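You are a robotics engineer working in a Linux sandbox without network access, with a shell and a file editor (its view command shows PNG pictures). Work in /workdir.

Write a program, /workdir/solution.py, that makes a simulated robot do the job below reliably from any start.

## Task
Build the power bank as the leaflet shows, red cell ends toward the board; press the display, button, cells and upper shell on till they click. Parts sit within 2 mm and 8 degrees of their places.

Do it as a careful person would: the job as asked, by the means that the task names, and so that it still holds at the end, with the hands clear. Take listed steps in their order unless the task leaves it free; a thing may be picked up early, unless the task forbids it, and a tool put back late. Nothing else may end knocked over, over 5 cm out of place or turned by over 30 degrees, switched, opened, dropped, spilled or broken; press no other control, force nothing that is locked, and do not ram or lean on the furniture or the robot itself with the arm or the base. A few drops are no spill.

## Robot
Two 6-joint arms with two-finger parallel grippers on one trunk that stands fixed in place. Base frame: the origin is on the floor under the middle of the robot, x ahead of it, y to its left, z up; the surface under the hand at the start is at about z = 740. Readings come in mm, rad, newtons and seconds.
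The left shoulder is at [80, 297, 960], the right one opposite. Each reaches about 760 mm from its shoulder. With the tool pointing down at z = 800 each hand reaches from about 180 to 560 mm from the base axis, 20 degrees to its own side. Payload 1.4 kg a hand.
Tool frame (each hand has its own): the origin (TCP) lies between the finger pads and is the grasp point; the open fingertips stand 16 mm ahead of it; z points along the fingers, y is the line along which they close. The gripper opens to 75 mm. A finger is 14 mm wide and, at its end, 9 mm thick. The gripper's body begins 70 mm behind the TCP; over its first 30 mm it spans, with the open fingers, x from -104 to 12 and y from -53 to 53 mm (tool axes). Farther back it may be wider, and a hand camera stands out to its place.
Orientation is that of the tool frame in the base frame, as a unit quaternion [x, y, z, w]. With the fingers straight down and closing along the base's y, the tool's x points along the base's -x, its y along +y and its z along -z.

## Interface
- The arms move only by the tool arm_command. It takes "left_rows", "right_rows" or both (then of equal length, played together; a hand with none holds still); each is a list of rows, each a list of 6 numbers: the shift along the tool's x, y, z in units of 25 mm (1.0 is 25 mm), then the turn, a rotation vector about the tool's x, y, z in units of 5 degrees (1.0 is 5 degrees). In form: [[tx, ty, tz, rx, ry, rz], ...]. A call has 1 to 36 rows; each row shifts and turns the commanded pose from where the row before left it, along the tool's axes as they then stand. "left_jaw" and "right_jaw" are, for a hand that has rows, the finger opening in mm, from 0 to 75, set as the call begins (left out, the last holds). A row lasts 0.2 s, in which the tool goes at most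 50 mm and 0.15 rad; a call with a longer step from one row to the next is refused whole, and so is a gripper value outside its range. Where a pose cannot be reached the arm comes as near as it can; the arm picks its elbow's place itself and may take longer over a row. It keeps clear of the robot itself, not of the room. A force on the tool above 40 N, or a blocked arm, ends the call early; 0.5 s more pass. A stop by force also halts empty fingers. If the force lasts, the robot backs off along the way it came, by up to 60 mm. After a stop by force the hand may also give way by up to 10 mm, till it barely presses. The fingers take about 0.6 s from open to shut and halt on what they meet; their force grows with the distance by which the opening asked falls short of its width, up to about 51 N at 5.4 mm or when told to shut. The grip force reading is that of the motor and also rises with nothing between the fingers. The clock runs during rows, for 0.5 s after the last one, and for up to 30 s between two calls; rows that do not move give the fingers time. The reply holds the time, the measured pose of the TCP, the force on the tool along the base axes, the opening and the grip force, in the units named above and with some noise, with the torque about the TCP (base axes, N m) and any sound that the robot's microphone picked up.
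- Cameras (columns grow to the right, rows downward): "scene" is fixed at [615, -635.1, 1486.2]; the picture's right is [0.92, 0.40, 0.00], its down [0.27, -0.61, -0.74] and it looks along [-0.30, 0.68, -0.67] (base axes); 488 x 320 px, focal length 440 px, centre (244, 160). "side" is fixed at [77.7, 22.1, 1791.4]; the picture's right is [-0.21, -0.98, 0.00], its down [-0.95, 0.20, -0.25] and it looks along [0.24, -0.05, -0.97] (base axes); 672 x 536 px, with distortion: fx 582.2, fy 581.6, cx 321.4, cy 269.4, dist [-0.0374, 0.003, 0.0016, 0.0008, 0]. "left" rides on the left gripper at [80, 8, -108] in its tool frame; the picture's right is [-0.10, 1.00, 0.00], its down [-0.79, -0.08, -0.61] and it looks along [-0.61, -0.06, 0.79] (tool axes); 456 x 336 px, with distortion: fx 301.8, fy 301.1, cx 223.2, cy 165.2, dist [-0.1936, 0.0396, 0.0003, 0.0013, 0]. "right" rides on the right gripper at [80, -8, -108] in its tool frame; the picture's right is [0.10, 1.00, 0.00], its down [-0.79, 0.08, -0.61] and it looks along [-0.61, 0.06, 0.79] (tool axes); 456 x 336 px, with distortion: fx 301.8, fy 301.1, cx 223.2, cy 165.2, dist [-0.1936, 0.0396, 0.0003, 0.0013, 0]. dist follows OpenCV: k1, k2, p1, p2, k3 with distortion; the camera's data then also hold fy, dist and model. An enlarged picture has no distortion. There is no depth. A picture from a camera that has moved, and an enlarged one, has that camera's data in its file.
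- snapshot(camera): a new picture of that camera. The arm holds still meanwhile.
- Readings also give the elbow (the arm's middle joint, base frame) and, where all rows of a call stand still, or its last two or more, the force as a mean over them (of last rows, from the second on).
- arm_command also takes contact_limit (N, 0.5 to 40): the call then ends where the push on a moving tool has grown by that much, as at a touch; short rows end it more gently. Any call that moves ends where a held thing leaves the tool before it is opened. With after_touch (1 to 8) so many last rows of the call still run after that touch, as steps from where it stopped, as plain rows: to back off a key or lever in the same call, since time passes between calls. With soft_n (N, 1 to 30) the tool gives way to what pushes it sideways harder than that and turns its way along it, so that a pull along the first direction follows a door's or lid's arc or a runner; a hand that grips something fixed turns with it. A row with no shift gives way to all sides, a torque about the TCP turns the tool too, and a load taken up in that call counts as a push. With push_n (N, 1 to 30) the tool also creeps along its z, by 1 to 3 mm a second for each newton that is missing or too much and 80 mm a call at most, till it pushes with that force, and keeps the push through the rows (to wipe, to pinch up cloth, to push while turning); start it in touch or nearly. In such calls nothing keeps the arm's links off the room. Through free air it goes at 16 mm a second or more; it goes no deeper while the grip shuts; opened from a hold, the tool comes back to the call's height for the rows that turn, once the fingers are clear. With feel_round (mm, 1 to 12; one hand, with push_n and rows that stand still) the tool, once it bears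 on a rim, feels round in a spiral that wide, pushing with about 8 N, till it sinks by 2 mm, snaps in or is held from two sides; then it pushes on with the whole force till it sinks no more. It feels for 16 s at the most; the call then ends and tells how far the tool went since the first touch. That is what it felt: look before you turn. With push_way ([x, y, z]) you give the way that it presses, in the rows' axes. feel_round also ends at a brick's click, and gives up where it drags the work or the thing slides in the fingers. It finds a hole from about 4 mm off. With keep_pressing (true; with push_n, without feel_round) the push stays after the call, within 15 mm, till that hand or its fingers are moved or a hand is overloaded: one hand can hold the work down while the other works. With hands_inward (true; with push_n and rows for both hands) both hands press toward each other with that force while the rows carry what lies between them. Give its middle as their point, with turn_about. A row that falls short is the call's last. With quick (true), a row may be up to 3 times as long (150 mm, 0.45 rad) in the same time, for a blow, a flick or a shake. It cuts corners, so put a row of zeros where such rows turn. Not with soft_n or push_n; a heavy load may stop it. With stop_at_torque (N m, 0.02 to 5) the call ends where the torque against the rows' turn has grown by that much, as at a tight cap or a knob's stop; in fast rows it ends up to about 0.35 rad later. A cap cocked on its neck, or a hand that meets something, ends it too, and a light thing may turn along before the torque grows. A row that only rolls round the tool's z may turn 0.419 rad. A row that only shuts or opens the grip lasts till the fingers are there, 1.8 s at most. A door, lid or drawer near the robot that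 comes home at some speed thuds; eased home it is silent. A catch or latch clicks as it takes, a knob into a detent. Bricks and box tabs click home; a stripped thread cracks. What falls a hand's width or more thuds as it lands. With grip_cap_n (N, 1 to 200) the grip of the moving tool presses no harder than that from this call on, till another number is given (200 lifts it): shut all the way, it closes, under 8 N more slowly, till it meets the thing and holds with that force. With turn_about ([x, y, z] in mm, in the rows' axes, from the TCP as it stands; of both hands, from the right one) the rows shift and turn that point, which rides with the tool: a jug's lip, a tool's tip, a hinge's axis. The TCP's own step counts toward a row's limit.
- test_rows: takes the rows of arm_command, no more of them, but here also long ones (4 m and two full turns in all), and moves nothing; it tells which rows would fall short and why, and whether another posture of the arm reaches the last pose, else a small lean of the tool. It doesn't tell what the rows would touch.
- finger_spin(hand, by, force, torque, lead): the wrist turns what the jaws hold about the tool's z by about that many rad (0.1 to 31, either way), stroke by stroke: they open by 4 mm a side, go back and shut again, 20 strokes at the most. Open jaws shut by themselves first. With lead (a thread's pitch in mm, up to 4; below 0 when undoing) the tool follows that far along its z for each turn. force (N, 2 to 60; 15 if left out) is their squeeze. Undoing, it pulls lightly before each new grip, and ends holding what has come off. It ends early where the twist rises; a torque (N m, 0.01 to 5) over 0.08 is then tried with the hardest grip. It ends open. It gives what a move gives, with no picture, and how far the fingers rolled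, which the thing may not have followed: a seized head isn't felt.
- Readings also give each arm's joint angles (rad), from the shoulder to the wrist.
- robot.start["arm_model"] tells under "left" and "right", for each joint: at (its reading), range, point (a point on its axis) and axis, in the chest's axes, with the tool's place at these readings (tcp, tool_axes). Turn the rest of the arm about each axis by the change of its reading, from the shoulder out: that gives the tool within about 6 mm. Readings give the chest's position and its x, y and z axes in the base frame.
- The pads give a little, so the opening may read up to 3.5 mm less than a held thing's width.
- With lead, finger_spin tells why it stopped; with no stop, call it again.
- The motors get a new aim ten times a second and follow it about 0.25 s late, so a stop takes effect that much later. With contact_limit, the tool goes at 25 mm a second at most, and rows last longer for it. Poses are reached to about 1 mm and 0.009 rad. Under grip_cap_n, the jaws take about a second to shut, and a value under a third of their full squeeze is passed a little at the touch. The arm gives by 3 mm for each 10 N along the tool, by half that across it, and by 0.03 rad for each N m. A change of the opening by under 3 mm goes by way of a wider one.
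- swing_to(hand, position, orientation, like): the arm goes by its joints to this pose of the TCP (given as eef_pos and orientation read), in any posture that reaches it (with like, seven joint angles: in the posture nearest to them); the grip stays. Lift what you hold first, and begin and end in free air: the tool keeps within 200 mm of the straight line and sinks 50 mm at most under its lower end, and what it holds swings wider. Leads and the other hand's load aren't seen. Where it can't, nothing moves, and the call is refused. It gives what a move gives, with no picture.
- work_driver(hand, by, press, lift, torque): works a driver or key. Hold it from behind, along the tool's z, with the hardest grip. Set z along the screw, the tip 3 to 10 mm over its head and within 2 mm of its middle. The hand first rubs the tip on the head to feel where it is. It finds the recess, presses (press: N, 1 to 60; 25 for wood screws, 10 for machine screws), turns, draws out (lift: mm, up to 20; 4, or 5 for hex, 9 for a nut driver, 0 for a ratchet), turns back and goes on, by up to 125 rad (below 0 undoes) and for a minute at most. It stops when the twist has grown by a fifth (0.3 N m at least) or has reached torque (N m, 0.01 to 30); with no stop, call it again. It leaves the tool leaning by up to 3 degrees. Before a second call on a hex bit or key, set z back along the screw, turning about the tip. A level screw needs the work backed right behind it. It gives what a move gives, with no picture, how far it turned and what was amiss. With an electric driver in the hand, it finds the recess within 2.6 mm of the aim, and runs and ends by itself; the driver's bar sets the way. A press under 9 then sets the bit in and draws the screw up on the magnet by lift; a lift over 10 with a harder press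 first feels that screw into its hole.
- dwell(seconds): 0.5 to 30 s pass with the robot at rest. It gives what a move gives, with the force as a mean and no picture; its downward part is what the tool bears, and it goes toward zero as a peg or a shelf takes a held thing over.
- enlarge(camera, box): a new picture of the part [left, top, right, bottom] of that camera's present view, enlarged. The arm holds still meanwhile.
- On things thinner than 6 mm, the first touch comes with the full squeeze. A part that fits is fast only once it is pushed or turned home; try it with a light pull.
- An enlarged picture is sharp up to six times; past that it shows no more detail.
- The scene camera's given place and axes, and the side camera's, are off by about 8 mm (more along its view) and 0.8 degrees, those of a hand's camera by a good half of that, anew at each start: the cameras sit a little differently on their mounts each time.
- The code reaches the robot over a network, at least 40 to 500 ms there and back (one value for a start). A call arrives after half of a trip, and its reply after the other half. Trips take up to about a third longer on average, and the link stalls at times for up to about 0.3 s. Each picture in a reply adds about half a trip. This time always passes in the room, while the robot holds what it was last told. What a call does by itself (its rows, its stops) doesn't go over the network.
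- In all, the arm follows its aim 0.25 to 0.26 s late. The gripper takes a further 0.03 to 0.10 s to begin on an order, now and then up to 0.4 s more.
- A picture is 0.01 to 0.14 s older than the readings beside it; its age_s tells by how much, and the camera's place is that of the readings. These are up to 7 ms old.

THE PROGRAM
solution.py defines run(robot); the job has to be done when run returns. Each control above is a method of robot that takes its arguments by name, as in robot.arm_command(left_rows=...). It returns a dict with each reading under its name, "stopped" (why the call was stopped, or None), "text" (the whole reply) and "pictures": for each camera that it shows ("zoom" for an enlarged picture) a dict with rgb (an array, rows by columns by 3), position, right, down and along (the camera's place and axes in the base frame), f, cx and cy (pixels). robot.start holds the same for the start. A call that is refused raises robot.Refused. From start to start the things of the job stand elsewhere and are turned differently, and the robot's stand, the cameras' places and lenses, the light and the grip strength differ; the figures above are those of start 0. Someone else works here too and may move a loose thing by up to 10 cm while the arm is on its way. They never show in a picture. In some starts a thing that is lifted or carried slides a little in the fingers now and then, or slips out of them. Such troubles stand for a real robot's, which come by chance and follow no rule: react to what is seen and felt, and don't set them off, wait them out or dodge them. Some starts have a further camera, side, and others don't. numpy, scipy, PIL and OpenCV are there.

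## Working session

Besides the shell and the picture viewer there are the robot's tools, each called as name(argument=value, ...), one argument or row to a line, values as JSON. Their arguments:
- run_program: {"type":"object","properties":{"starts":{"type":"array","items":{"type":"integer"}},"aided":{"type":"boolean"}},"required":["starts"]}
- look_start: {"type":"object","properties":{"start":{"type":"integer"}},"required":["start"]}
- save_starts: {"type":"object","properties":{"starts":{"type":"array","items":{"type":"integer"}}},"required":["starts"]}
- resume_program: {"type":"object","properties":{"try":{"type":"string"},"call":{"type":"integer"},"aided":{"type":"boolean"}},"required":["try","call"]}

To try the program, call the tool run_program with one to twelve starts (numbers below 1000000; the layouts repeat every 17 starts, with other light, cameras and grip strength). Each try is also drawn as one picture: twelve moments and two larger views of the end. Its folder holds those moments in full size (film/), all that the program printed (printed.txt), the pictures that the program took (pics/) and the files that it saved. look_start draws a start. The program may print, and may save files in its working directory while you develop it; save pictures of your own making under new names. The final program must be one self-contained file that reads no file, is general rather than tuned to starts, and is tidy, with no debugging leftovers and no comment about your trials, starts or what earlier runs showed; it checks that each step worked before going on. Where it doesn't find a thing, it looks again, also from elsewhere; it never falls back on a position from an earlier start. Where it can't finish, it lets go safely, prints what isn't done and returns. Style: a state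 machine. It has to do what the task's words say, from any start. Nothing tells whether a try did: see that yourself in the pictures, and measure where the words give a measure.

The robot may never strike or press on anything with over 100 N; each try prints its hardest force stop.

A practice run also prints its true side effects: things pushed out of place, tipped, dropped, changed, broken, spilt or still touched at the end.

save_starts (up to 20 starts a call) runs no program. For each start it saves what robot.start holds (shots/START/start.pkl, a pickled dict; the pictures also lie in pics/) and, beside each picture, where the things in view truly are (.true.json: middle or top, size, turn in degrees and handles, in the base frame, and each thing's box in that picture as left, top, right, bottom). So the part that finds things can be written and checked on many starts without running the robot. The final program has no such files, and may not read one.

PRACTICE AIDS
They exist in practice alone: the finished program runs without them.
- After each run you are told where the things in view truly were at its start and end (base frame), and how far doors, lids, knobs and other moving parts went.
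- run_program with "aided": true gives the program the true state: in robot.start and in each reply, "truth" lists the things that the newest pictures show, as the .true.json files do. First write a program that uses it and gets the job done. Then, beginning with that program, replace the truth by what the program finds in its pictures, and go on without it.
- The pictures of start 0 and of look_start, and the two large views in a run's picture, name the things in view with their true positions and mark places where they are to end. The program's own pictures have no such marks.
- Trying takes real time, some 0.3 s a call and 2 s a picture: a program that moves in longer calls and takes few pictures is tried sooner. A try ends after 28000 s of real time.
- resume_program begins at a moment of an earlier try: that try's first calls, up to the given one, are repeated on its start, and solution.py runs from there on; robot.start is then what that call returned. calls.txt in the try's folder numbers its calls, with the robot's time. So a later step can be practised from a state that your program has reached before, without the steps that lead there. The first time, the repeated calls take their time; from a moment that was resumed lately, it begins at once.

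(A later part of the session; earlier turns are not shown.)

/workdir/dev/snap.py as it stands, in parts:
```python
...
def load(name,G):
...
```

```bash
cd /workdir; cat src/65_search.py; cat dev/hooks.py dev/build.py dev/ed.py; cat dev/s.py dev/n.sh
```

```text
# ---------------------------------------------------------------------------
# Finding things
# ---------------------------------------------------------------------------

WIDEST_PART = 60.0


class Window:
    """A square grid of samples about a point of a picture, to compare a shape's colours with."""

    def __init__(self, picture, kind, shape, point, others, margin, grain):
        self.picture, self.shape = picture, shape
        self.step = max(grain * picture.scale(point), 1.0)
        self.half, self.margin = (math.ceil(mm * picture.scale(point) / self.step) for mm in (1.2 * shape.reach, margin))
        offsets = self.step * np.arange(-self.half - self.margin, self.half + self.margin + 1)
        self.pixels = picture.project(point) + np.stack(np.meshgrid(offsets, offsets), -1)
        behind = picture.render(others, self.pixels.reshape(-1, 2))[1].reshape(self.pixels.shape[:2])
        self.visible = picture.holds(self.pixels) & (behind != UNKNOWN)
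        other = np.maximum(picture.suits(behind, self.pixels), picture.suits(BACKGROUND, self.pixels)) + 0.01
        self.gains, self.weights = {}, np.ones(len(COLOURS))
        for colour in set(shape.colour) - {UNKNOWN}:
            own = picture.suits(colour, self.pixels)
            self.gains[colour] = np.float32(self.visible * (own - other) / (own + other))
        # The floor, a wall or a sheet may have the part's colour, but they are too wide to be the part.
        main, radius = self.gains[shape.colour[0]], 0.65 * WIDEST_PART * picture.scale(point) / self.step
        core = cv2.distanceTransform(np.uint8(main > 0), cv2.DIST_L2, 3) > radius
        main[cv2.distanceTransform(np.uint8(~core), cv2.DIST_L2, 3) < radius] = -0.5
        if kind.signs is not None:
            self.weights[kind.signs] = 6
        if HOLE in self.gains:
            self.gains[HOLE] = -main
        # Metal mirrors what is about it, so those colours tell nothing against it.
        self.mirrored = other > picture.suits(METAL, self.pixels) + 0.02
        if METAL in self.gains:
            self.gains[METAL][self.mirrored] = 0

    def colours(self, T, pixels):
        return self.picture.render([(self.shape, T)], pixels.reshape(-1, 2))[1].reshape(pixels.shape[:2])

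    def best_shift(self, T):
        """The shape's score where it fits best, and its pose moved there across the bench."""
        drawn = self.colours(T, self.pixels[self.margin:-self.margin, self.margin:-self.margin])
        scores = sum(self.weights[colour] * cv2.matchTemplate(gain, np.float32(drawn == colour), cv2.TM_CCORR)
                     for colour, gain in self.gains.items())
        moved = (np.unravel_index(scores.argmax(), scores.shape)[::-1] - np.full(2, self.margin)) * self.step
        middle = apply(T, self.shape.middle)
        there = self.picture.onto_plane(self.picture.project(middle) + moved, middle[2])[0]
        return float(scores.max()), pose(there - middle) @ T

    def likeness(self, T):
        """How well the colours in and about the shape suit it, up to 1, and the share of it that is in view."""
        drawn = self.colours(T, self.pixels)
        inside = drawn != BACKGROUND
        rim = cv2.dilate(np.uint8(inside), np.ones((2 * self.margin + 1,) * 2)) > cv2.dilate(np.uint8(inside), np.ones((3, 3)))
        own = sum(self.weights[colour] * gain[drawn == colour].sum() for colour, gain in self.gains.items())
        spill = (self.gains[self.shape.colour[0]][rim] > 0).sum()
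        counted = self.weights[drawn[inside & self.visible & (drawn != UNKNOWN) & ~(self.mirrored & (drawn == METAL))]].sum()
        return (own - spill) / (counted + spill + 1), (inside & self.visible).sum() / (inside.sum() + 1)


def mark_evidence(picture, T, others, middle, radius, hole):
    """From -1 to 1: whether a round hole, or a plain place, shows where it should; 0 where that is out of sight."""
    angles = np.arange(24) * 15 * DEG
    rings = np.array([0.2, 0.45, 0.7, 1.25, 1.5])[:, None, None] * np.c_[np.cos(angles), np.sin(angles), 0 * angles]
    points = apply(T, middle + radius * rings).reshape(-1, 3)
    pixels = picture.project(points)
    facing = unit(picture.eye[:3, 3] - apply(T, middle)) @ T[:3, 2] * (1 if middle[2] > 0 else -1)
    hidden = picture.render(others, pixels)[0] < apply(inv(picture.eye), points)[:, 2] - 3
    if facing * radius * picture.scale(points[0]) < 2 or facing < 0.25 or hidden.any() or not picture.holds(pixels).all():
        return 0.0
    tone = cv2.remap(picture.tone[..., 0], np.float32(pixels[None]), None, cv2.INTER_LINEAR).reshape(5, -1)
    off = np.abs(tone - np.median(tone[3:]))
    inside, rim = off[:3].mean(), off[3:].mean()
    return float(np.clip((inside - 1.5 * rim - 0.04 if hole else 0.1 - inside - rim) / 0.05, -1, 1))


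def likeness(picture, kind, shape, T, others):
    alike, in_view = Window(picture, kind, shape, apply(T, shape.middle), others, 4, shape.reach / 70).likeness(T)
    return alike + 0.1 * sum(mark_evidence(picture, T, others, *mark) for mark in kind.marks), in_view


@dataclass
class Match:
    fit: Fit
    likeness: float
    in_view: float

    def sure(self):
        return self.likeness > 0.45 and self.fit.support > 0.6 and self.fit.count >= 15 and self.in_view > 0.7

    def rank(self):
        return self.likeness + self.fit.support / 2 + 0.03 * self.fit.T[2, 2]


def about(point, axis, angle):
    return pose(point) @ turn(axis, angle) @ pose(-point)


def recognise(picture, kind, shape, point, others, tumbled=False):
    """Tries a shape in all the ways in which it can rest near a point, or has tumbled there; gives the best match."""
    window = Window(picture, kind, shape, point + 8 * Z, others, shape.reach, shape.reach / 22)
    guesses = []
    for face in kind.faces:
        yaws = np.arange(1 if kind.spin is not None and face[kind.spin] and not tumbled else 24) * 15 * DEG
        tilts = [about(shape.middle, axis, angle * DEG) for number, axis in enumerate(np.eye(3)) for angle in (-28, 28)
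                 if tumbled and not axis @ face and number != kind.spin]
        for tilt in [SAME, *tilts]:
            tries = [window.best_shift(kind.resting(face, point, yaw) @ tilt) for yaw in yaws]
            guesses += [(score, T) for k, (score, T) in enumerate(tries)
                        if score >= max(tries[k - 1][0], tries[(k + 1) % len(tries)][0])]
    guesses.sort(key=lambda guess: -guess[0])
    matches = []
    for score, T in guesses[:10 if tumbled else 6]:
        if score < 0.7 * guesses[0][0]:
            break
        near = Window(picture, kind, shape, apply(T, shape.middle), others, shape.reach / 6, shape.reach / 35)
        for axis in (Z, X, Y, Z, X, Y) if tumbled else (Z,):
            turned = (about(apply(T, shape.middle), axis, angle * DEG) @ T for angle in (0, -3, 3, -6, 6, -9, 9))
            T = max(map(near.best_shift, turned), key=lambda guess: guess[0])[1]
        tilt = 0.05 if shape.reach > 50 else 0.12
        fit = fit_shape(picture, shape, T, T, np.diag(np.square([5, 5, 5, tilt, tilt, tilt])), others)
        matches.append(Match(fit, *likeness(picture, kind, shape, fit.T, others)))
    return max(matches, default=Match(Fit(SAME), -1, 0), key=Match.rank)


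def patches(picture, kind, scene, shell=None):
    """Points under the patches of a kind's colour that lie amid bench or mat, or on a shell; the largest first."""
    own, ground, covered = picture.suits(kind.colour), picture.suits(BACKGROUND), picture.covered(scene, 5)
    mask, upon = (own > 0.1) & (own > ground), np.zeros_like(covered)
    if shell is not None:
        upon = picture.covered([shell], 5) & ~picture.covered([entry for entry in scene if entry[0] is not shell[0]], 3)
        thick = np.ones((math.ceil(2.5 * picture.scale(shell[1][:3, 3])),) * 2)
        upon &= cv2.morphologyEx(np.uint8(mask & (own > picture.suits(WHITE))), cv2.MORPH_OPEN, thick) > 0
    mask = cv2.morphologyEx(np.uint8(mask & ~covered | upon), cv2.MORPH_CLOSE, np.ones((3, 3)))
    _, labels, sizes, centres = cv2.connectedComponentsWithStats(mask)
    reach, found = kind.shape.reach, []
    ring = (reach + 8) * np.array([(math.cos(a), math.sin(a), 0) for a in np.arange(24) * 15 * DEG])
    for (_, _, width, height, area), centre, raised in zip(sizes[1:], centres[1:], np.bincount(labels.ravel(), upon.ravel())[1:]):
        point = picture.onto_plane(centre, BENCH_TOP + 8 + 7 * raised / area)[0]
        scale = picture.scale(point)
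        if area < max(5, (0.15 * reach * scale) ** 2) or max(width, height) > (3 * reach * kind.number + 10) * scale:
            continue
        around = picture.project(point + ring)
        u, v = np.int32(around[picture.holds(around)].T)
        if (ground[v, u] > 0.03).sum() > 0.35 * (~covered[v, u]).sum() or raised:
            found.append((-area, len(found), point - 8 * Z))
    return [point for _, _, point in sorted(found)]


def ground_under(picture, shape, T, others):
    """What a thing rests on, judged by the colours about its foot."""
    foot = apply(T, shape.corners) * (1, 1, 0)
    foot = cv2.convexHull(np.float32(foot[:, :2]))[:, 0]
    rim = np.linspace(foot, np.roll(foot, 1, 0), 8).reshape(-1, 2)
    away = rim - rim.mean(0)
    rim += 4 * away / np.linalg.norm(away, axis=1, keepdims=True)
    pixels = picture.project(np.c_[rim, np.full(len(rim), BENCH_TOP)])
    owner = picture.render([(shape, T), *others], pixels)[2]
    free = picture.holds(pixels) & ((owner < 0) | (owner > len(FINGER_SHAPES) + 1))
    bench, mat = (picture.suits(colour, pixels[free]) for colour in (BENCH, MAT))
    bench, mat = (((a > b) & (a > 0.005)).sum() / (free.sum() + 0.1) for a, b in ((bench, mat), (mat, bench)))
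    if bench + mat < 0.6:
        return Ground(5, 6, 0.25)
    return Ground() if mat < 0.03 and bench > 0.8 else Ground(MAT_THICKNESS * mat / (bench + mat), 1.3, 0.05)


class Finder:
    def __init__(self, world):
        self.world = world
        self.misses = []    # kinds and places at which a thing was looked for closely, in vain
        self.leads = []     # kinds and places that are worth a closer look, each with its promise

    def adopt(self, arm, thing, picture, match):
        ground = ground_under(picture, self.world.whole_shape(thing), match.fit.T, self.world.scene(arm, thing))
        thing.put(match.fit.T)
        thing.confirmed = False
        self.world.take_in(arm, thing, picture, match.fit)
        thing.rest(ground)

    def match(self, arm, thing, picture, point):
        """The best match near a point. A thing that has been lost may have fallen, and lie in any way."""
        shape, others = self.world.whole_shape(thing), self.world.scene(arm, thing)
        match = recognise(picture, thing.kind, shape, point, others)
        if self.was_lost(thing.kind) and match.likeness > 0.1 and match.rank() < 1.25:
            tumbled = recognise(picture, thing.kind, shape, point, others, True)
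            match = tumbled if tumbled.rank() > match.rank() + 0.08 else match
        return match

    def was_lost(self, kind):
        return any(lost is kind for lost, _ in self.misses)

    def examine(self, arm, thing, point):
        """Looks closely at a point, and takes a thing to lie there if it surely shows."""
        shape = self.world.whole_shape(thing)
        for _ in range(2):
            picture = arm.picture([point + 8 * Z], 1.2 * shape.reach + 12)
            match = self.match(arm, thing, picture, point)
            middle = apply(match.fit.T, shape.middle)
            if match.likeness < 0.3 or picture.holds(picture.project(apply(match.fit.T, shape.points))).all():
                break
            point = np.r_[middle[:2], point[2]]
        misses = sum(kind is thing.kind and np.linalg.norm(middle - place) < 12 for kind, place in self.misses)
        if match.sure() and misses < 4:
            self.adopt(arm, thing, picture, match)
        elif match.likeness > 0.35 and match.fit.support > 0.4 and not misses:
            self.leads.append((match.rank(), thing.kind, middle))

    def best_leads(self, kinds):
        """Takes the few most promising places for these kinds off the list."""
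        places = []
        for _, kind, place in sorted(self.leads, key=lambda lead: -lead[0]):
            if kind in kinds and all(np.linalg.norm(place - other) > 50 for other in places):
                places.append(place)
        self.leads = [lead for lead in self.leads if lead[1] not in kinds]
        return places[:3]

    def in_view(self, arm, thing, picture):
        corners = apply(thing.pose(), thing.kind.shape.corners)
        hidden = picture.render(hand_shapes(arm), picture.project(corners))[2] >= 0
        return (np.abs(arm.pixels(corners) - 0.5) < 0.48).all() and not hidden.any()

    def spot(self, arm, picture):
        """Goes through a wide picture: measures the loose things known to be in it, and seeks the missing ones."""
        for kind in KINDS:
            for thing in self.world.loose(kind):
                picture.eye = arm.eye()
                if thing.known and thing.carrier is None and self.in_view(arm, thing, picture):
                    thing.known = self.world.see(arm, thing)
        for kind in KINDS:
            tried, shell = [], self.world.shell
            upon = (LOWER.shape, shell.pose()) if shell.known and self.was_lost(kind) else None
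            while missing := [thing for thing in self.world.loose(kind) if not thing.known]:
                picture.eye = arm.eye()
                points = [point for point in patches(picture, kind, self.world.scene(arm), upon)
                          if all(np.linalg.norm(point - old) > 0.6 * kind.shape.reach for old in tried)]
                if not points or len(tried) >= 5 + kind.number:
                    break
                tried.append(points[0])
                self.examine(arm, missing[0], points[0])

    def confirm(self, arm, thing):
        """Looks at a thing from near by; tells whether it lies as was thought, and else learns how it does."""
        shape, point = self.world.whole_shape(thing), np.r_[thing.middle()[:2], max(thing.points()[:, 2].min(), BENCH_TOP)]
        picture = arm.picture(thing.points(), 14)
        seen = self.world.measure(arm, thing, picture, 10)
        match = self.match(arm, thing, picture, point)
        before = likeness(picture, thing.kind, shape, thing.pose(), self.world.scene(arm, thing))[0]
        if match.sure() and (not seen or match.likeness > before + 0.06 and match.in_view > 0.95):
            self.adopt(arm, thing, picture, match)
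            return False
        if not seen:
            self.lose(arm, thing)
        agrees = np.abs(apply(match.fit.T, shape.corners) - apply(thing.pose(), shape.corners)).max() < 15
        thing.confirmed |= bool(seen and agrees and match.sure() and match.in_view > 0.9)
        return seen

    def lose(self, arm, thing):
        """Notes that a thing is not where it was, and looks round for it."""
        self.misses.append((thing.kind, thing.middle()))
        self.leads.append((1.0, thing.kind, np.r_[thing.middle()[:2], BENCH_TOP]))
        thing.hand_to(None)
        thing.known = False
        self.spot(arm, arm.picture())


# ---- development hooks ----
import pickle, time, os, traceback
NAMES={'white lower shell':LOWER,'black contact bar':BAR,'yellow torch module':TORCH,'green charger board':BOARD,'blue charge display':DISPLAY,'red button cap':BUTTON,'purple cell':CELL,'grey upper shell':UPPER}
DEV=dict(calls=0,n=0,truth=[],log=[],replies=[],t0=time.time());NOTES=open('notes.txt','w')
def note(*a):
    def f(x):
        if isinstance(x,np.ndarray) and x.shape==(6,): return '[%.1f %.1f %.1f | %.1f %.1f %.1f]'%(*x[:3],*x[3:]/DEG)
        if isinstance(x,np.ndarray): return str(np.round(x,1).tolist())
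        return '%.2f'%x if isinstance(x,float) else str(x)
    NOTES.write('%d %s\n'%(DEV['calls'],' '.join(map(f,a))));NOTES.flush()
class Proxy:
    def __init__(s,robot): s.robot=robot;s.start=robot.start;s.Refused=robot.Refused;DEV['truth']=robot.start.get('truth',[])
    def __getattr__(s,name):
        def call(**k):
            if DEV['calls']>DEV.get('cap',1100): raise RuntimeError('call cap')
            try: r=getattr(s.robot,name)(**k)
            except s.Refused as e:
                DEV['calls']+=1;DEV['replies'].append(('refused',k,str(e)));note('REFUSED',name,str(e)[:200]);raise
            DEV['calls']+=1
            DEV['replies'].append((name,k,dict(r,pictures={c:{a:b for a,b in p.items() if a!='rgb'} for c,p in r.get('pictures',{}).items()})))
            if r.get('truth'):DEV['truth']=r['truth']
            extra=[l for l in r['text'].split('\n') if l and not l.startswith(('left_','right_','time_s','chest','left joints','right joints','truth','head pan','stops so far'))]
            if extra and name!='enlarge' and 'every row is in' not in r['text'] or any('heard' in l for l in extra):note('REPLY',r.get('stopped'),[l[:150] for l in extra])
            return r
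        return call
def overlay(pic,items,others=(),text=''):
    im=np.clip(pic.rgb,0,255).astype('u1')
    for shape,T in items:
        o=find_outline(pic,shape,T,others)
        if not len(o.points): continue
        off,cl=find_edges(pic,o,3)
        for p,a,c in zip(o.pixels,off,cl):
            cv2.circle(im,tuple(int(round(v*16)) for v in p),12,(0,255,0) if abs(a)<1.3 and c>.15 else (255,0,255),-1,cv2.LINE_AA,4)
    cv2.putText(im,text,(4,14),0,0.5,(255,255,0),1)
    return im
def save_overlay(picture,shape,T,others,name,text):
    DEV['n']+=1;cv2.imwrite('m%03d_%d_%s.jpg'%(DEV['calls'],DEV['n'],name[:3]),overlay(picture,[(shape,T)],others,'%d %s %s'%(DEV['calls'],name,text))[...,::-1])
def record(world,arm,thing,picture,fit,ok,what):
    DEV['log'].append(dict(call=DEV['calls'],what=what,kind=thing.kind.name,ok=ok,support=fit.support,side=arm.side,balance=arm.balance,f=picture.f,centre=picture.centre,eye=picture.eye,T=fit.T,width=arm.width,hand=arm.pose(),me=world.things.index(thing),
        seated=[world.things.index(t) for t in world.seated.values()],
        things=[(t.kind.name,t.pose(),'arm' if isinstance(t.carrier,Arm) else 'shell' if t.carrier else None) if t.known else None for t in world.things]))
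_fit=fit_shape
def fit_shape(picture,shape,T,prior,spread,others=(),*a,**k):
    f=_fit(picture,shape,T,prior,spread,others,*a,**k);DEV['fit']=(f,shape,others,prior);DEV['fits']=DEV.get('fits',[])[-3:]+[f];return f
_take=World.take_in
def take_in(self,arm,thing,picture,fit):
    f,shape,others,prior=DEV['fit']
    save_overlay(picture,shape,fit.T,others,thing.kind.name,'%.2f %d'%(fit.support,fit.count));record(self,arm,thing,picture,fit,True,'take')
    note('  see',thing.kind.name,fit.support,fit.count,twist(inv(prior)@fit.T))
    _take(self,arm,thing,picture,fit)
World.take_in=take_in
_measure=World.measure
def measure(self,arm,thing,picture,*a,**k):
    ok=_measure(self,arm,thing,picture,*a,**k)
    if not ok:
        f,shape,others,prior=DEV['fit'];f=max(DEV['fits'][-2:],key=lambda f:f.support)
        save_overlay(picture,shape,f.T,others,thing.kind.name,'FAIL %.2f %d'%(f.support,f.count));record(self,arm,thing,picture,f,False,'measure')
        note('UNSEEN',thing.kind.name,f.support,f.count,twist(inv(prior)@f.T))
    return ok
World.measure=measure
_rec=recognise
def recognise(picture,kind,shape,point,others,tumbled=False):
    m=_rec(picture,kind,shape,point,others,tumbled)
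    note('  rec',kind.name+'*'*tumbled,m.sure(),float(m.likeness),m.fit.support,m.fit.count,float(m.in_view),apply(m.fit.T,shape.middle),kind.face_down(m.fit.T))
    if not m.sure() and m.likeness>-1: save_overlay(picture,shape,m.fit.T,others,kind.name,'NO %.2f %.2f'%(m.likeness,m.fit.support))
    return m
_choose=Job.choose
def choose(self):
    if not DEV.get('listed') and self.room.drawn and not self.missing():
        DEV['listed']=True
        for t in self.world.things: note('THING',t.kind.name,*((t.middle(),heading(t.pose()[:3,0])/DEG,t.kind.face_down(t.pose())) if t.known else ['MISSING']))
        if DEV.get('survey_only'): return None
    return _choose(self)
Job.choose=choose
def run(robot):
    job=Job(Proxy(robot));DEV['job']=job
    try: job.run()
    except Exception: note(traceback.format_exc());print('CRASH',traceback.format_exc()[-300:])
    finally:
        for a in job.world.arms: note(a.side,'offsets',(a.offsets.value*1000).round().tolist(),'sag',a.sag.value*1000)
        note('real time',time.time()-DEV['t0']);pickle.dump(DEV['log'],open('log.pkl','wb'));pickle.dump((robot.start,DEV['replies']),open('replies.pkl','wb'))
"""build.py [extra files]: src + dev models + extras -> solution.py"""
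import glob,sys,json,os
def source(extras=()):
    out=''
    for f in sorted(glob.glob('/workdir/src/*.py')):
        if f.endswith('23_kinds.py') and not os.path.exists('/workdir/src/22_models.py'):
            out+=open('/workdir/dev/params.py').read()+'\nfor _k,_v in %r.items(): P[_k].update({a:b for a,b in _v.items() if a in P[_k]})\n'%json.load(open('/workdir/dev/P.json'))+open('/workdir/dev/kinds_dev.py').read()
        out+=open(f).read()
    for f in extras: out+='\n'+open(f).read()
    return out
if __name__=='__main__':
    s=source(sys.argv[1:]).rstrip('\n')+'\n';compile(s,'solution.py','exec');open('/workdir/solution.py','w').write(s)
def sub(f,a,b,n=1):
    f='/workdir/src/'+f if '/' not in f else f
    s=open(f).read();assert s.count(a)>=1,(f,a);open(f,'w').write(s.replace(a,b) if n==0 else s.replace(a,b,n))
def cut(f,a,b,new):
    """replaces from the start of a up to the start of b"""
    f='/workdir/src/'+f if '/' not in f else f
    s=open(f).read();i=s.index(a);j=s.index(b,i+1) if b else len(s);open(f,'w').write(s[:i]+new+s[j:])
"""s.py pattern: one line per move"""
import sys,glob,re
for d in sorted(glob.glob('/workdir/runs/'+sys.argv[1])):
    print('==',d.split('/')[-1],open(d+'/printed.txt').read().strip()[-110:].replace('\n',' | '));out=[];al=0
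    lo,hi=(int(sys.argv[2]),int(sys.argv[3])) if len(sys.argv)>3 else (0,1e9)
    for l in open(d+'/notes.txt'):
        w=l.split()
        if len(w)<2 or not w[0].isdigit() or not lo<=int(w[0])<=hi: continue
        nums=lambda:re.findall(r'-?\d+\.\d+|inf',l)
        if w[1]=='align': al+=1;continue
        if w[1] in('see','rec','THING','in','left','right','real','width'): continue
        if al: out.append('a%d'%al);al=0
        if w[1]=='MOVE': out.append('\n%s %s %s%s%s %.0f:'%(w[0],w[2][:4],w[-4][0].upper(),w[-3],'' if w[-2]=='True' else '~',float(w[-1])))
        elif w[1]=='at': n=nums();out.append('g(%.0f,%.0f,%.0f)'%tuple(map(float,n[:3])))
        elif w[1]=='down': n=nums();out.append('D%.0f(%.1f,%.1f)'%tuple(map(float,n[:3])))
        elif w[1]=='pressed': out.append('P%.0f'%float(nums()[2]))
        elif w[1]=='fingertips': out.append('F%.0f'%float(nums()[2]))
        elif w[1]=='INSPECT': out.append('I=%s'%nums()[0])
        elif w[1]=='set': out.append('aside')
        elif w[1]=='UNSEEN': out.append('?'+w[2][:3])
        elif w[1]=='REPLY': out.append('!' if 'snap' in l else '<%s>'%l[10:70].strip())
        else: out.append('<%s>'%l[:80].strip())
    print(' '.join(out).lstrip('\n'))
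#!/bin/bash
# n.sh run from to : notes without the detail lines
grep -v "  see\|  rec\|THING" /workdir/runs/$1/notes.txt | awk -v a=${2:-0} -v b=${3:-99999} '$1>=a && $1<=b' | cut -c1-${4:-150}
```

```bash
cd /workdir; python3 dev/s.py '023_start68'; dev/n.sh 023_start68 100 260 170 | head -90; cat dev/ov.py; cat mont.py dev/mont.py 2>/dev/null | head -30
```

```text
== 023_start68 r did not go in. Still to be fitted: contact bar, board, display, button, cell, cell, cell, cell, upper shell.
?tor ?dis 
88 torc L6 2: a1 g(1,-1,3) a2 D1(-0.2,0.7) I=0.33 
117 cont R115~ 14: a3 g(-4,-1,2) ?con 
149 cont R103~ 9: a2 g(-2,2,1) ?con ?con 
172 cont R109~ 14: 
175 cont R102~ 9: a2 g(4,1,-8) 
188 cont R102~ 12: a2 g(6,1,-8) 
200 cont R129~ 14: a2 g(4,0,-4) 
213 cont R97~ 14: a2 g(0,-2,-2) aside 
243 cont R103~ 9: a5 g(-2,1,1) ?con ?con ?con 
277 cont R103~ 9: a1 g(-2,-1,-3) 
289 cont R67~ 9: a2 g(6,2,-9) 
301 cont R66~ 12: a2 g(-2,-2,-2) 
316 cont R102~ 12: a1 ?con 
323 cont R109~ 14: a2 g(-2,1,-1) aside 
352 cont R66~ 9: a2 g(-1,-1,0) ?con ?con ?con 
393 cont R66~ 9: a2 g(-1,-3,-0) ?con ?con ?con 
428 cont R1 2: ?con 
433 cont R102~ 9: ?con 
441 cont R100~ 10: a2 g(1,-0,-3) ?con ?con 
468 cont R30~ 13: a4 g(-1,-2,1) 
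497 cont R54~ 7: a1 g(-1,0,0) aside 
522 cont R1 2:
100 width 27.10
102 in hand [0.3, -0.0, -2.0] [0.1, -0.0, 0.3] 3.12
108 in hand [0.5, -0.0, -2.2] [0.1, -0.0, 0.4] 3.20
108 align 0 2.68 [-2.5 0.2 6.6 | 0.3 0.0 0.5]
110 in hand [0.5, -0.0, -2.2] [0.1, -0.0, 0.4] 3.16
110 align 1 0.51 [0.0 -0.4 0.4 | 0.2 -0.1 0.0]
113 down 0.75 [-0.2 0.7 3.9 | 0.2 -0.3 0.1] 0.30 False
117 INSPECT torch 0.33 [0.4 0.2 -0.6 | 0.2 -1.3 0.2] False
117 MOVE contact bar right 115 False 14.12
124 align 0 3.27 [0.4 3.3 -0.4 | 0.4 -0.0 -0.9]
126 align 1 2.09 [2.6 -0.8 0.2 | 0.5 0.4 -0.2]
128 align 2 0.85 [-0.6 0.9 -0.5 | -0.0 -0.1 -0.4]
132 at grip [-3.5 -1.2 2.1 | 0.3 -0.7 -0.7]
133 width 15.20
135 in hand [-4.9, 4.0, -0.1] [-0.3, -0.9, 0.9] 
139 in hand [-4.8, 4.0, -0.1] [-0.6, -1.0, 1.2] 
147 UNSEEN contact bar 0.33 43 [-0.2 0.4 4.8 | 0.4 0.9 0.2]
149 MOVE contact bar right 103 False 9.16
154 align 0 3.28 [-0.8 2.5 1.9 | -0.8 0.1 0.2]
156 align 1 0.70 [-2.1 0.4 -1.3 | -0.0 -0.3 0.0]
159 at grip [-1.8 1.9 0.8 | -0.1 -0.7 0.2]
160 width 39.50
162 in hand [-6.2, 0.0, -3.4] [0.4, 0.8, -0.2] 
165 UNSEEN contact bar 0.35 68 [-0.1 0.0 -0.2 | -0.0 0.8 0.0]
166 UNSEEN contact bar 0.37 54 [-0.1 0.0 -0.2 | 0.0 0.3 -0.1]
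172 MOVE contact bar right 109 False 13.57
175 MOVE contact bar right 102 False 9.16
180 align 0 6.27 [-2.3 5.5 -1.6 | -0.4 -0.3 -0.8]
182 align 1 0.62 [-0.3 -0.4 1.1 | 0.3 -0.1 -0.2]
185 at grip [4.5 1.0 -7.6 | 0.5 0.2 1.2]
185 width 50.30
188 MOVE contact bar right 102 False 12.15
193 align 0 2.40 [-2.3 0.2 -0.9 | 0.1 -0.1 0.5]
195 align 1 0.83 [-0.7 0.6 0.0 | -0.0 -0.2 0.1]
197 at grip [6.2 1.2 -8.2 | 0.5 0.2 0.6]
197 width 50.10
200 MOVE contact bar right 129 False 13.72
205 align 0 4.57 [2.0 3.7 1.6 | -0.5 -0.4 -0.6]
207 align 1 0.96 [0.4 0.2 1.2 | -0.2 -0.3 -0.1]
210 at grip [3.6 0.5 -4.0 | -0.2 0.3 0.0]
210 width 24.60
213 MOVE contact bar right 97 False 13.54
218 align 0 2.00 [-1.2 1.5 1.4 | -0.1 -0.4 0.3]
220 align 1 0.65 [-0.1 -0.6 -0.6 | 0.0 -0.0 0.1]
226 at grip [0.1 -1.9 -1.6 | 0.3 0.1 -0.2]
227 width 39.70
229 in hand [-2.9, 0.0, -0.4] [0.3, -1.4, -0.1] 
232 in hand [-2.8, 0.0, -0.4] [0.3, -1.5, -0.2] 
243 set aside [-0.0 1.9 -0.0 | -0.5 -0.0 0.0]
243 MOVE contact bar right 103 False 9.07
248 align 0 1.41 [-3.4 1.3 -3.9 | -0.5 -0.6 0.6]
250 align 1 5.01 [7.8 -2.8 2.3 | 0.5 1.0 -0.5]
252 align 2 2.88 [-3.3 1.3 0.2 | -0.1 -0.5 -0.1]
254 align 3 2.81 [-1.7 2.5 -0.3 | -0.3 -0.1 -0.1]
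256 align 4 1.28 [-1.4 0.4 0.3 | -0.0 -0.2 -0.1]
259 at grip [-2.1 1.1 1.4 | -0.2 -0.5 0.2]
260 width 39.40
import sys,glob;sys.path.insert(0,'/workdir')
from mont import mont
import os
for f in glob.glob('/workdir/tmp/*'):os.remove(f)
d=glob.glob('/workdir/runs/%s'%sys.argv[1])[0]
from replay import picfiles
fs=[f for c in sys.argv[2:] for f in (sorted(glob.glob('%s/m%03d_*'%(d,int(c)))) or [picfiles(d)[int(c)]])]
mont(fs,'/workdir/tmp/a.png',min(4,len(fs)),1)
import sys
from PIL import Image
def mont(files,out,cols=2,scale=1.0):
    ims=[Image.open(f).convert('RGB') if isinstance(f,str) else Image.fromarray(f) for f in files]
    if scale!=1: ims=[i.resize((int(i.width*scale),int(i.height*scale)),Image.LANCZOS) for i in ims]
    w=max(i.width for i in ims);h=max(i.height for i in ims)
    rows=(len(ims)+cols-1)//cols
    M=Image.new('RGB',(w*cols,h*rows))
    for k,i in enumerate(ims): M.paste(i,((k%cols)*w,(k//cols)*h))
    M.save(out)
if __name__=='__main__':
    mont(sys.argv[4:],sys.argv[1],int(sys.argv[2]),float(sys.argv[3]))
```

```bash
cd /workdir; ls runs/023_start68/m1[2-9]*  | xargs -n1 basename | tr '\n' ' '; cd dev; python3 ov.py 023_start68 128 135 139 147 156 162 165 166 174 182 195 207
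```

```text
m122_65_con.jpg m124_66_con.jpg m126_67_con.jpg m128_68_con.jpg m135_69_con.jpg m139_70_con.jpg m147_71_con.jpg m147_72_con.jpg m149_73_con.jpg m152_74_con.jpg m154_75_con.jpg m156_76_con.jpg m162_77_con.jpg m165_78_con.jpg m166_79_con.jpg m172_80_con.jpg m172_81_con.jpg m175_82_con.jpg m175_83_con.jpg m178_84_con.jpg m178_85_con.jpg m178_86_con.jpg m180_87_con.jpg m182_88_con.jpg m191_89_con.jpg m191_90_con.jpg m191_91_con.jpg m193_92_con.jpg m195_93_con.jpg Traceback (most recent call last):
  File "/workdir/dev/ov.py", line 7, in <module>
    fs=[f for c in sys.argv[2:] for f in (sorted(glob.glob('%s/m%03d_*'%(d,int(c)))) or [picfiles(d)[int(c)]])]
                                                                                         ~~~~~~~~~~~^^^^^^^^
KeyError: 174
```

```bash
cd /workdir/dev; python3 ov.py 023_start68 128 135 139 147 149 156 162 165 172 182 && echo ok
```

```text
ok
```

View /workdir/tmp/a.png

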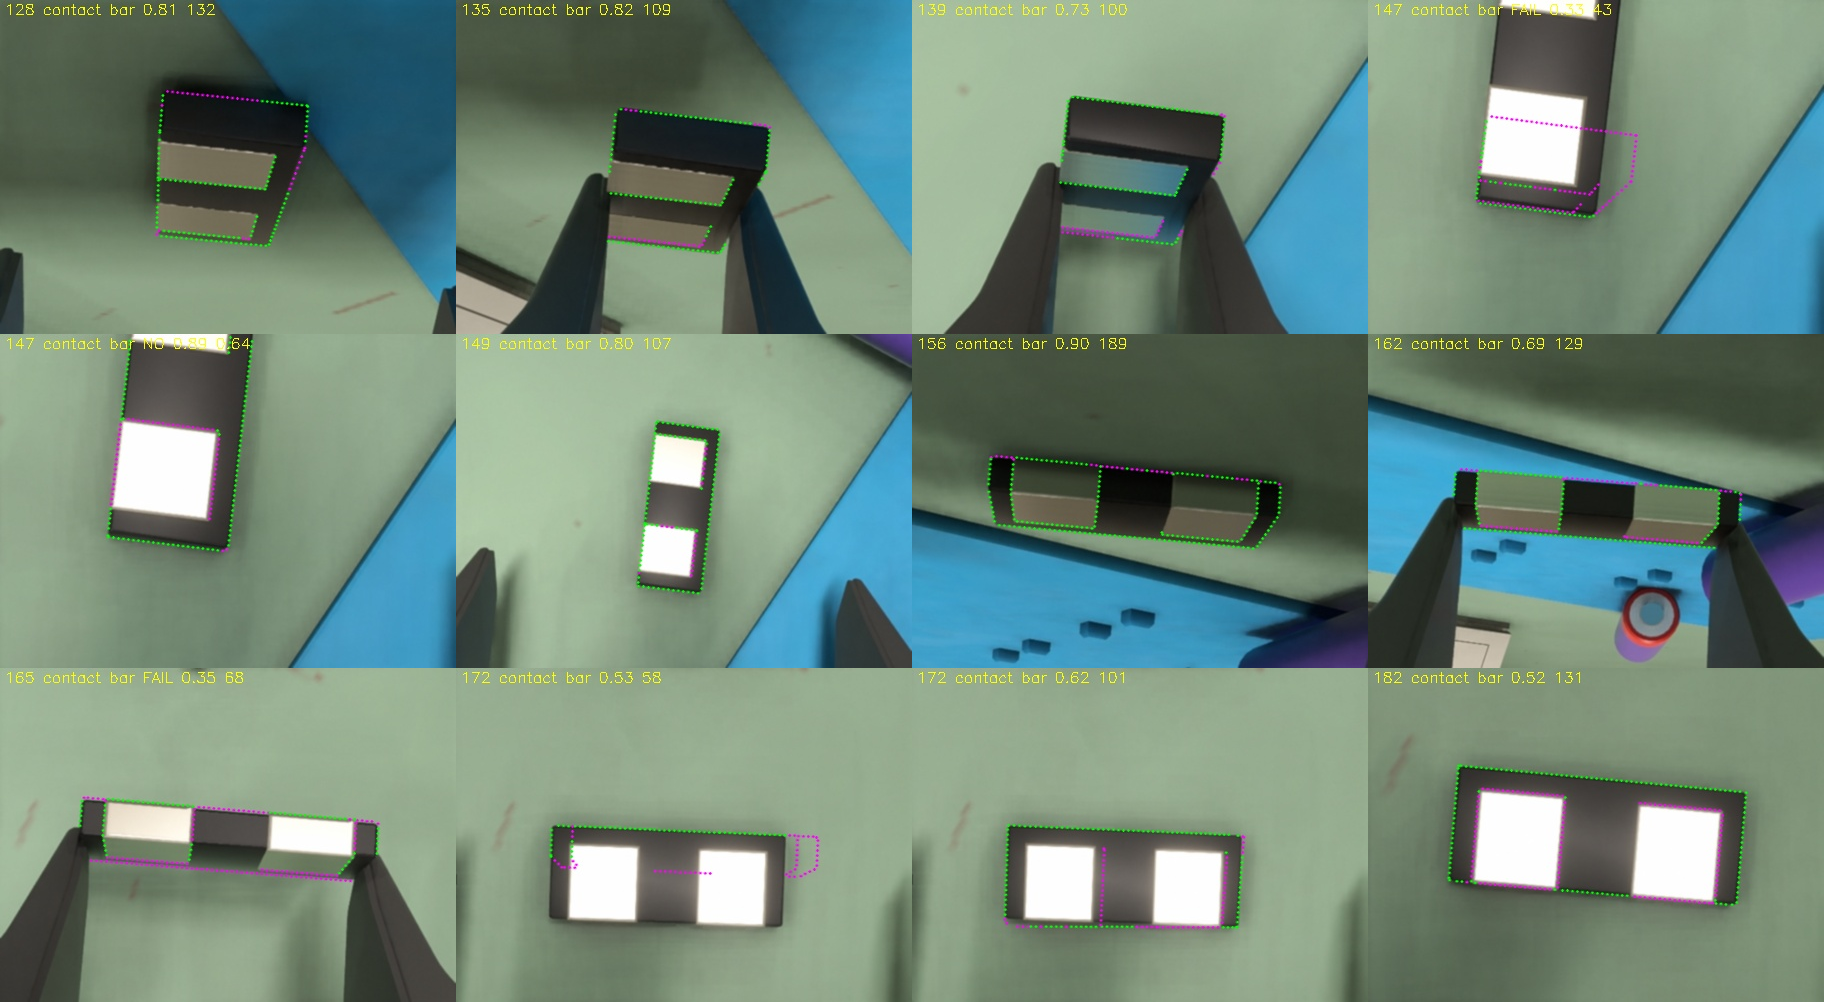

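```bash
cd /workdir/dev; cat t9.py; cat > t19.py <<'E'
import pickle,sys,numpy as np,glob
d=glob.glob('/workdir/runs/'+sys.argv[1])[0];a,b=int(sys.argv[2]),int(sys.argv[3])
for e in pickle.load(open(d+'/log.pkl','rb')):
    if a<=e['call']<=b:
        H=e['hand'];T=e['T']
        print(e['call'],e['kind'][:7],e['ok'],'%.2f'%e['support'],'hand',H[:3,3].round(0),'lean %.0f yaw %.0f side %.0f'%(np.degrees(np.arctan2(-H[2,0],-H[2,2])),np.degrees(np.arctan2(-H[0,1],H[1,1])),np.degrees(np.arcsin(H[2,1]))),'part',T[:3,3].round(1),'up',T[2,:3].round(2))
E
python3 t19.py 023_start68 120 530 | awk '{k=$1; if(k!=p)print; p=k}' | cut -c1-170
```

```text
exec(open('dev/t8.py').read().split('for d in sorted')[0])
start,R=pickle.load(open('runs/%s/replies.pkl'%sys.argv[1],'rb'))
for c in range(int(sys.argv[2]),int(sys.argv[3])+1):
    n,k,r=R[c-1]
    if n=='arm_command':
        side='left' if 'left_rows' in k else 'right'
        rows=np.array(k[side+'_rows']);q,T=fk(r,side);print(c,len(rows),(rows[:,:3].sum(0)*25).round(1),k.get(side+'_jaw'),r['time_s'],(q*1000).round().astype(int),T[:3,3].round(1),r[side+'_force'],r[side+'_width'])
122 contact True 0.74 hand [543.  26. 810.] lean 43 yaw 66 side -2 part [539.9  43.4 744.7] up [-1.   -0.06 -0.07]
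124 contact True 0.79 hand [545.  32. 772.] lean 42 yaw 67 side 3 part [543.9  42.2 745. ] up [-1.   -0.06 -0.07]
126 contact True 0.82 hand [548.  30. 768.] lean 41 yaw 66 side 4 part [543.5  42.9 742.7] up [-1.   -0.06 -0.07]
128 contact True 0.81 hand [547.  32. 771.] lean 42 yaw 67 side 4 part [543.   42.9 743. ] up [-1.   -0.06 -0.08]
135 contact True 0.82 hand [547.  33. 775.] lean 41 yaw 67 side 4 part [540.1  40.4 761.2] up [-0.99 -0.05 -0.1 ]
139 contact True 0.73 hand [370.  58. 807.] lean -38 yaw -59 side 0 part [370.3  73.4 799.9] up [-0.15 -0.99 -0.  ]
147 contact False 0.33 hand [369.  60. 780.] lean -38 yaw -59 side -0 part [369.2  77.3 760.2] up [-0.   -1.    0.01]
149 contact True 0.80 hand [369.  60. 780.] lean -38 yaw -59 side -0 part [360.3  93.1 741.1] up [-1.   -0.04  0.  ]
152 contact True 0.88 hand [349.  86. 798.] lean 44 yaw 29 side 1 part [364.4  93.3 744.6] up [-1.    0.01  0.02]
154 contact True 0.83 hand [348.  89. 769.] lean 45 yaw 29 side 1 part [363.   93.9 743.6] up [-1. -0.  0.]
156 contact True 0.90 hand [348.  85. 770.] lean 45 yaw 29 side -0 part [362.8  93.  742.1] up [-1.    0.    0.01]
162 contact True 0.69 hand [347.  85. 779.] lean 45 yaw 29 side -0 part [358.9  91.4 763.4] up [-1.    0.01  0.01]
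165 contact False 0.35 hand [ 297. -215.  795.] lean -36 yaw -59 side 1 part [ 290.3 -203.8  779. ] up [-0.15 -0.01  0.99]
166 contact False 0.37 hand [ 297. -215.  795.] lean -36 yaw -59 side 1 part [ 290.3 -203.7  779.1] up [-0.14 -0.01  0.99]
172 contact True 0.53 hand [ 297. -214.  780.] lean -37 yaw -60 side -0 part [ 288.5 -203.1  753.6] up [-0. -0.  1.]
175 contact True 0.59 hand [ 298. -198.  824.] lean -26 yaw 34 side 1 part [ 285.3 -205.1  759.9] up [-0.92 -0.39 -0.01]
178 contact True 0.54 hand [ 301. -213.  799.] lean -38 yaw -56 side 0 part [ 288.  -201.5  743.3] up [-1. -0. -0.]
180 contact True 0.53 hand [ 303. -213.  769.] lean -38 yaw -57 side 1 part [ 288.1 -200.   743.3] up [-1. -0. -0.]
182 contact True 0.52 hand [ 297. -214.  768.] lean -38 yaw -57 side -0 part [ 288.6 -200.6  743.1] up [-1.  0. -0.]
191 contact True 0.54 hand [ 297. -214.  793.] lean -38 yaw -57 side -0 part [ 288.7 -201.3  742.9] up [-1.    0.    0.01]
193 contact True 0.51 hand [ 299. -216.  769.] lean -38 yaw -58 side 0 part [ 288.8 -200.4  743.1] up [-1.    0.01 -0.  ]
195 contact True 0.50 hand [ 298. -214.  769.] lean -38 yaw -58 side 1 part [ 288.5 -200.9  742.7] up [-1.    0.01  0.  ]
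203 contact True 0.77 hand [ 298. -201.  804.] lean -29 yaw 32 side 1 part [ 288.8 -201.9  745.5] up [ 1.    0.01 -0.09]
205 contact True 0.51 hand [ 296. -203.  773.] lean -30 yaw 33 side 6 part [ 289.9 -201.2  746. ] up [ 1.   -0.   -0.09]
207 contact True 0.52 hand [ 298. -206.  772.] lean -31 yaw 33 side 5 part [ 288.6 -201.3  745.3] up [ 1.    0.02 -0.09]
216 contact True 0.98 hand [ 295. -212.  803.] lean 5 yaw 122 side 2 part [ 289.1 -199.6  740.9] up [-1.    0.    0.02]
218 contact True 0.99 hand [ 293. -207.  767.] lean -1 yaw 122 side -0 part [ 290.9 -200.6  742.2] up [-1.    0.    0.02]
220 contact True 0.97 hand [ 294. -206.  769.] lean -1 yaw 122 side -0 part [ 289.9 -200.   742.6] up [-1.    0.    0.02]
229 contact True 0.74 hand [ 298. -204.  782.] lean -2 yaw 123 side -1 part [ 294.4 -197.6  765.9] up [-1.    0.02 -0.  ]
232 contact True 0.67 hand [369. -71. 801.] lean -1 yaw 1 side 0 part [375.9 -70.6 785.8] up [-1.    0.   -0.02]
243 contact True 0.87 hand [366. -73. 770.] lean -2 yaw 0 side -0 part [373.9 -72.  742.6] up [-1.  0.  0.]
246 contact True 0.87 hand [356. -74. 799.] lean 44 yaw 1 side -1 part [375.1 -71.1 741.7] up [-1.    0.    0.03]
248 contact True 0.98 hand [358. -70. 774.] lean 45 yaw 0 side 1 part [375.6 -71.1 743.1] up [-1.  0.  0.]
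250 contact True 0.96 hand [354. -75. 762.] lean 44 yaw 0 side -1 part [375.4 -72.1 743. ] up [-1.  0.  0.]
252 contact True 0.99 hand [361. -69. 771.] lean 45 yaw 0 side 0 part [375.4 -70.3 742.7] up [-1.    0.    0.01]
254 contact True 0.96 hand [359. -70. 769.] lean 45 yaw 1 side 0 part [375.3 -72.3 741.7] up [-1.    0.    0.01]
256 contact True 0.97 hand [359. -71. 769.] lean 45 yaw 0 side -0 part [375.1 -70.9 742.5] up [-1.    0.    0.01]
262 contact True 0.66 hand [361. -70. 784.] lean 45 yaw 0 side -0 part [374.7 -70.2 769.4] up [-1.    0.01 -0.  ]
265 contact False 0.47 hand [363. -83. 796.] lean -37 yaw -60 side 1 part [357.1 -72.2 779.8] up [-0.15 -0.01  0.99]
266 contact False 0.47 hand [363. -83. 796.] lean -37 yaw -60 side 1 part [357.  -72.1 779.8] up [-0.14 -0.01  0.99]
272 contact False 0.49 hand [366. -83. 779.] lean -38 yaw -61 side 0 part [359.3 -71.2 751.8] up [-0.  0.  1.]
277 contact True 0.63 hand [366. -83. 779.] lean -38 yaw -61 side 0 part [360.6 -64.5 741.9] up [-1.    0.02  0.03]
280 contact True 0.85 hand [369. -83. 796.] lean 44 yaw 118 side 1 part [359.7 -63.5 742.5] up [-1.    0.01  0.02]
282 contact True 0.91 hand [367. -80. 767.] lean 44 yaw 118 side -0 part [360.  -64.7 742.7] up [-1.    0.    0.02]
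292 contact True 0.53 hand [368. -75. 805.] lean -38 yaw -62 side 1 part [360.2 -66.6 741.3] up [1.   0.01 0.02]
294 contact True 0.55 hand [370. -78. 771.] lean -38 yaw -62 side 0 part [360.2 -64.3 742.8] up [ 1.   -0.    0.01]
296 contact True 0.52 hand [368. -80. 770.] lean -38 yaw -62 side 0 part [359.8 -65.1 742. ] up [ 1.   -0.01  0.01]
304 contact True 0.79 hand [367. -82. 793.] lean 44 yaw 118 side 1 part [359.8 -63.5 742.7] up [ 1.   -0.01  0.02]
306 contact True 0.92 hand [364. -79. 765.] lean 44 yaw 118 side 0 part [359.9 -64.7 742.5] up [ 1.   -0.    0.02]
308 contact True 0.93 hand [370. -79. 771.] lean 44 yaw 118 side -1 part [361.2 -63.9 742.9] up [ 1.   -0.01  0.02]
319 contact True 0.51 hand [370. -75. 808.] lean -38 yaw -61 side 1 part [361.  -66.4 741.2] up [-1.    0.    0.02]
321 contact True 0.55 hand [371. -79. 772.] lean -38 yaw -62 side 0 part [361.2 -64.8 742.8] up [-1.    0.01  0.01]
323 contact False 0.50 hand [368. -78. 770.] lean -38 yaw -62 side 1 part [360.6 -64.8 742.2] up [-1.    0.01  0.01]
326 contact True 0.87 hand [361. -74. 793.] lean -1 yaw 27 side -0 part [361.5 -65.  742.5] up [-1.    0.    0.01]
328 contact True 0.93 hand [362. -73. 763.] lean -1 yaw 28 side -1 part [360.7 -65.5 742.7] up [-1.   -0.    0.01]
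330 contact True 0.90 hand [367. -72. 773.] lean 0 yaw 28 side -1 part [362.3 -66.3 742.8] up [-1.   -0.    0.01]
341 contact True 0.99 hand [366. -70. 774.] lean 0 yaw 28 side -0 part [361.5 -64.  758.3] up [-1.   -0.01  0.  ]
344 contact True 0.89 hand [ 372. -198.  798.] lean 0 yaw -0 side -0 part [ 369.9 -190.6  782.6] up [-1.   -0.01  0.  ]
352 contact True 0.88 hand [ 372. -200.  777.] lean 1 yaw -1 side 0 part [ 371.5 -192.3  742.5] up [-1. -0. -0.]
355 contact True 0.79 hand [ 370. -209.  799.] lean 44 yaw 90 side 0 part [ 371.7 -191.1  741. ] up [ 1.   -0.01  0.01]
357 contact True 0.82 hand [ 372. -209.  771.] lean 45 yaw 90 side -1 part [ 371.2 -189.4  742.7] up [ 1. -0.  0.]
359 contact True 0.82 hand [ 372. -209.  769.] lean 45 yaw 90 side 0 part [ 371.3 -190.9  741.8] up [ 1. -0.  0.]
369 contact True 0.69 hand [ 374. -207.  780.] lean 45 yaw 89 side -0 part [ 374.6 -190.3  765. ] up [ 1. -0. -0.]
372 contact False 0.31 hand [ 367. -209.  802.] lean -38 yaw -89 side 0 part [ 367.1 -196.8  783.2] up [0.13 0.01 0.99]
373 contact False 0.40 hand [ 367. -209.  802.] lean -38 yaw -89 side 0 part [ 367.1 -196.8  783.3] up [0.12 0.01 0.99]
380 contact False 0.49 hand [ 372. -213.  774.] lean -38 yaw -90 side -0 part [ 371.  -198.4  740.1] up [0. 0. 1.]
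391 lower s True 0.90 hand [190. -77. 953.] lean -20 yaw 31 side -1 part [280.5 -90.2 745.3] up [ 0.01 -0.    1.  ]
392 button True 1.00 hand [191. -76. 951.] lean -19 yaw 30 side -1 part [211.8 163.9 737. ] up [ 0.   -0.01  1.  ]
393 contact True 0.99 hand [191. -74. 952.] lean -19 yaw 30 side -0 part [ 366.  -200.4  742.4] up [-1.   -0.01  0.01]
398 contact True 0.75 hand [ 372. -218.  806.] lean 45 yaw 92 side -0 part [ 368.8 -193.3  740.8] up [ 1. -0.  0.]
400 contact True 0.80 hand [ 370. -215.  770.] lean 45 yaw 92 side 0 part [ 368.2 -194.5  742.1] up [ 1. -0.  0.]
402 contact True 0.77 hand [ 370. -212.  769.] lean 45 yaw 93 side -0 part [ 368.7 -194.8  742.3] up [ 1. -0.  0.]
409 contact True 0.65 hand [ 373. -210.  783.] lean 45 yaw 93 side -0 part [ 371.9 -193.3  768.3] up [ 1. -0. -0.]
412 contact False 0.35 hand [ 373. -209.  802.] lean -38 yaw -89 side 1 part [ 373.6 -196.   782.9] up [0.14 0.02 0.99]
413 contact False 0.35 hand [ 373. -209.  802.] lean -38 yaw -89 side 1 part [ 373.5 -194.9  782.2] up [0.07 0.02 1.  ]
420 contact False 0.44 hand [ 371. -210.  772.] lean -38 yaw -90 side 0 part [ 373.7 -198.2  738. ] up [ 0. -0.  1.]
428 contact True 0.92 hand [ 297. -205.  920.] lean -2 yaw -0 side 1 part [ 372.5 -198.1  736.3] up [0.02 0.   1.  ]
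431 contact False 0.00 hand [ 369. -199.  810.] lean -2 yaw 1 side 1 part [ 372.  -199.1  739.9] up [-0. -0.  1.]
433 contact True 0.97 hand [ 369. -199.  810.] lean -2 yaw 1 side 1 part [ 349.9 -267.   740. ] up [-1.    0.04 -0.01]
436 contact False 0.47 hand [ 352. -283.  803.] lean -37 yaw -88 side 1 part [ 347.6 -264.6  741.6] up [-1. -0. -0.]
441 contact True 0.67 hand [ 352. -283.  803.] lean -37 yaw -88 side 1 part [ 349.3 -280.7  742.7] up [-1.    0.   -0.03]
445 contact True 0.68 hand [ 350. -267.  800.] lean -29 yaw 91 side 1 part [ 348.5 -279.2  742.9] up [-1.  0.  0.]
447 contact True 0.67 hand [ 346. -267.  764.] lean -30 yaw 91 side 1 part [ 349.2 -280.   743.3] up [-1.  0. -0.]
449 contact True 0.64 hand [ 348. -267.  769.] lean -30 yaw 92 side 0 part [ 348.4 -280.9  743. ] up [-1. -0. -0.]
456 contact True 0.79 hand [ 351. -263.  783.] lean -30 yaw 92 side 0 part [ 351.8 -277.6  763.9] up [-1.    0.01 -0.01]
459 contact False 0.25 hand [ 425. -209.  805.] lean 52 yaw 30 side -1 part [ 439.  -201.1  785.6] up [-0.14 -0.02  0.99]
460 contact False 0.48 hand [ 425. -209.  805.] lean 52 yaw 30 side -1 part [ 443.9 -197.7  781.4] up [0.5  0.08 0.86]
468 contact True 0.78 hand [ 421. -210.  775.] lean 52 yaw 30 side -1 part [ 440.9 -200.7  739.2] up [-0. -0.  1.]
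471 contact True 0.99 hand [ 437. -188.  801.] lean 43 yaw -59 side 1 part [ 438.5 -201.3  754.8] up [-0. -0. -1.]
473 contact True 0.83 hand [ 434. -191.  767.] lean 44 yaw -60 side 0 part [ 439.3 -200.4  757.2] up [-0.  0. -1.]
475 contact True 0.99 hand [ 438. -190.  781.] lean 45 yaw -59 side 0 part [ 437.7 -201.4  754.8] up [-0. -0. -1.]
477 contact True 0.73 hand [ 435. -195.  780.] lean 45 yaw -60 side -0 part [ 439.5 -200.4  756.9] up [-0.  0. -1.]
479 contact True 0.70 hand [ 434. -194.  779.] lean 45 yaw -60 side -0 part [ 439.4 -200.4  756.3] up [-0.  0. -1.]
485 contact True 0.82 hand [ 434. -194.  782.] lean 45 yaw -60 side -0 part [ 438.6 -201.7  780.5] up [-0. -0. -1.]
488 contact True 0.85 hand [334. -94. 813.] lean -37 yaw -60 side -0 part [334.  -94.  804.1] up [ 0.   -0.99 -0.14]
497 contact True 0.98 hand [333. -95. 786.] lean -38 yaw -60 side -1 part [333.6 -96.6 759.6] up [ 0.   -1.    0.01]
500 contact True 0.86 hand [331. -96. 834.] lean -38 yaw -60 side -1 part [325.4 -83.9 760.1] up [ 0.  1. -0.]
502 contact True 0.79 hand [333. -97. 806.] lean -38 yaw -60 side -0 part [325.9 -82.9 760.4] up [ 0.  1. -0.]
508 contact True 0.79 hand [333. -97. 798.] lean -38 yaw -60 side -0 part [324.7 -83.2 788.6] up [-0.01  1.    0.03]
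511 contact True 0.67 hand [ 439. -208.  802.] lean 51 yaw 90 side 0 part [ 438.4 -199.   785.2] up [0.01 0.01 1.  ]
522 contact True 0.74 hand [ 440. -209.  772.] lean 52 yaw 90 side 0 part [ 442.  -199.   739.7] up [ 0. -0.  1.]
525 contact True 0.90 hand [ 443. -195.  812.] lean -1 yaw -89 side -0 part [ 440.9 -203.3  739. ] up [-0.  0.  1.]
```

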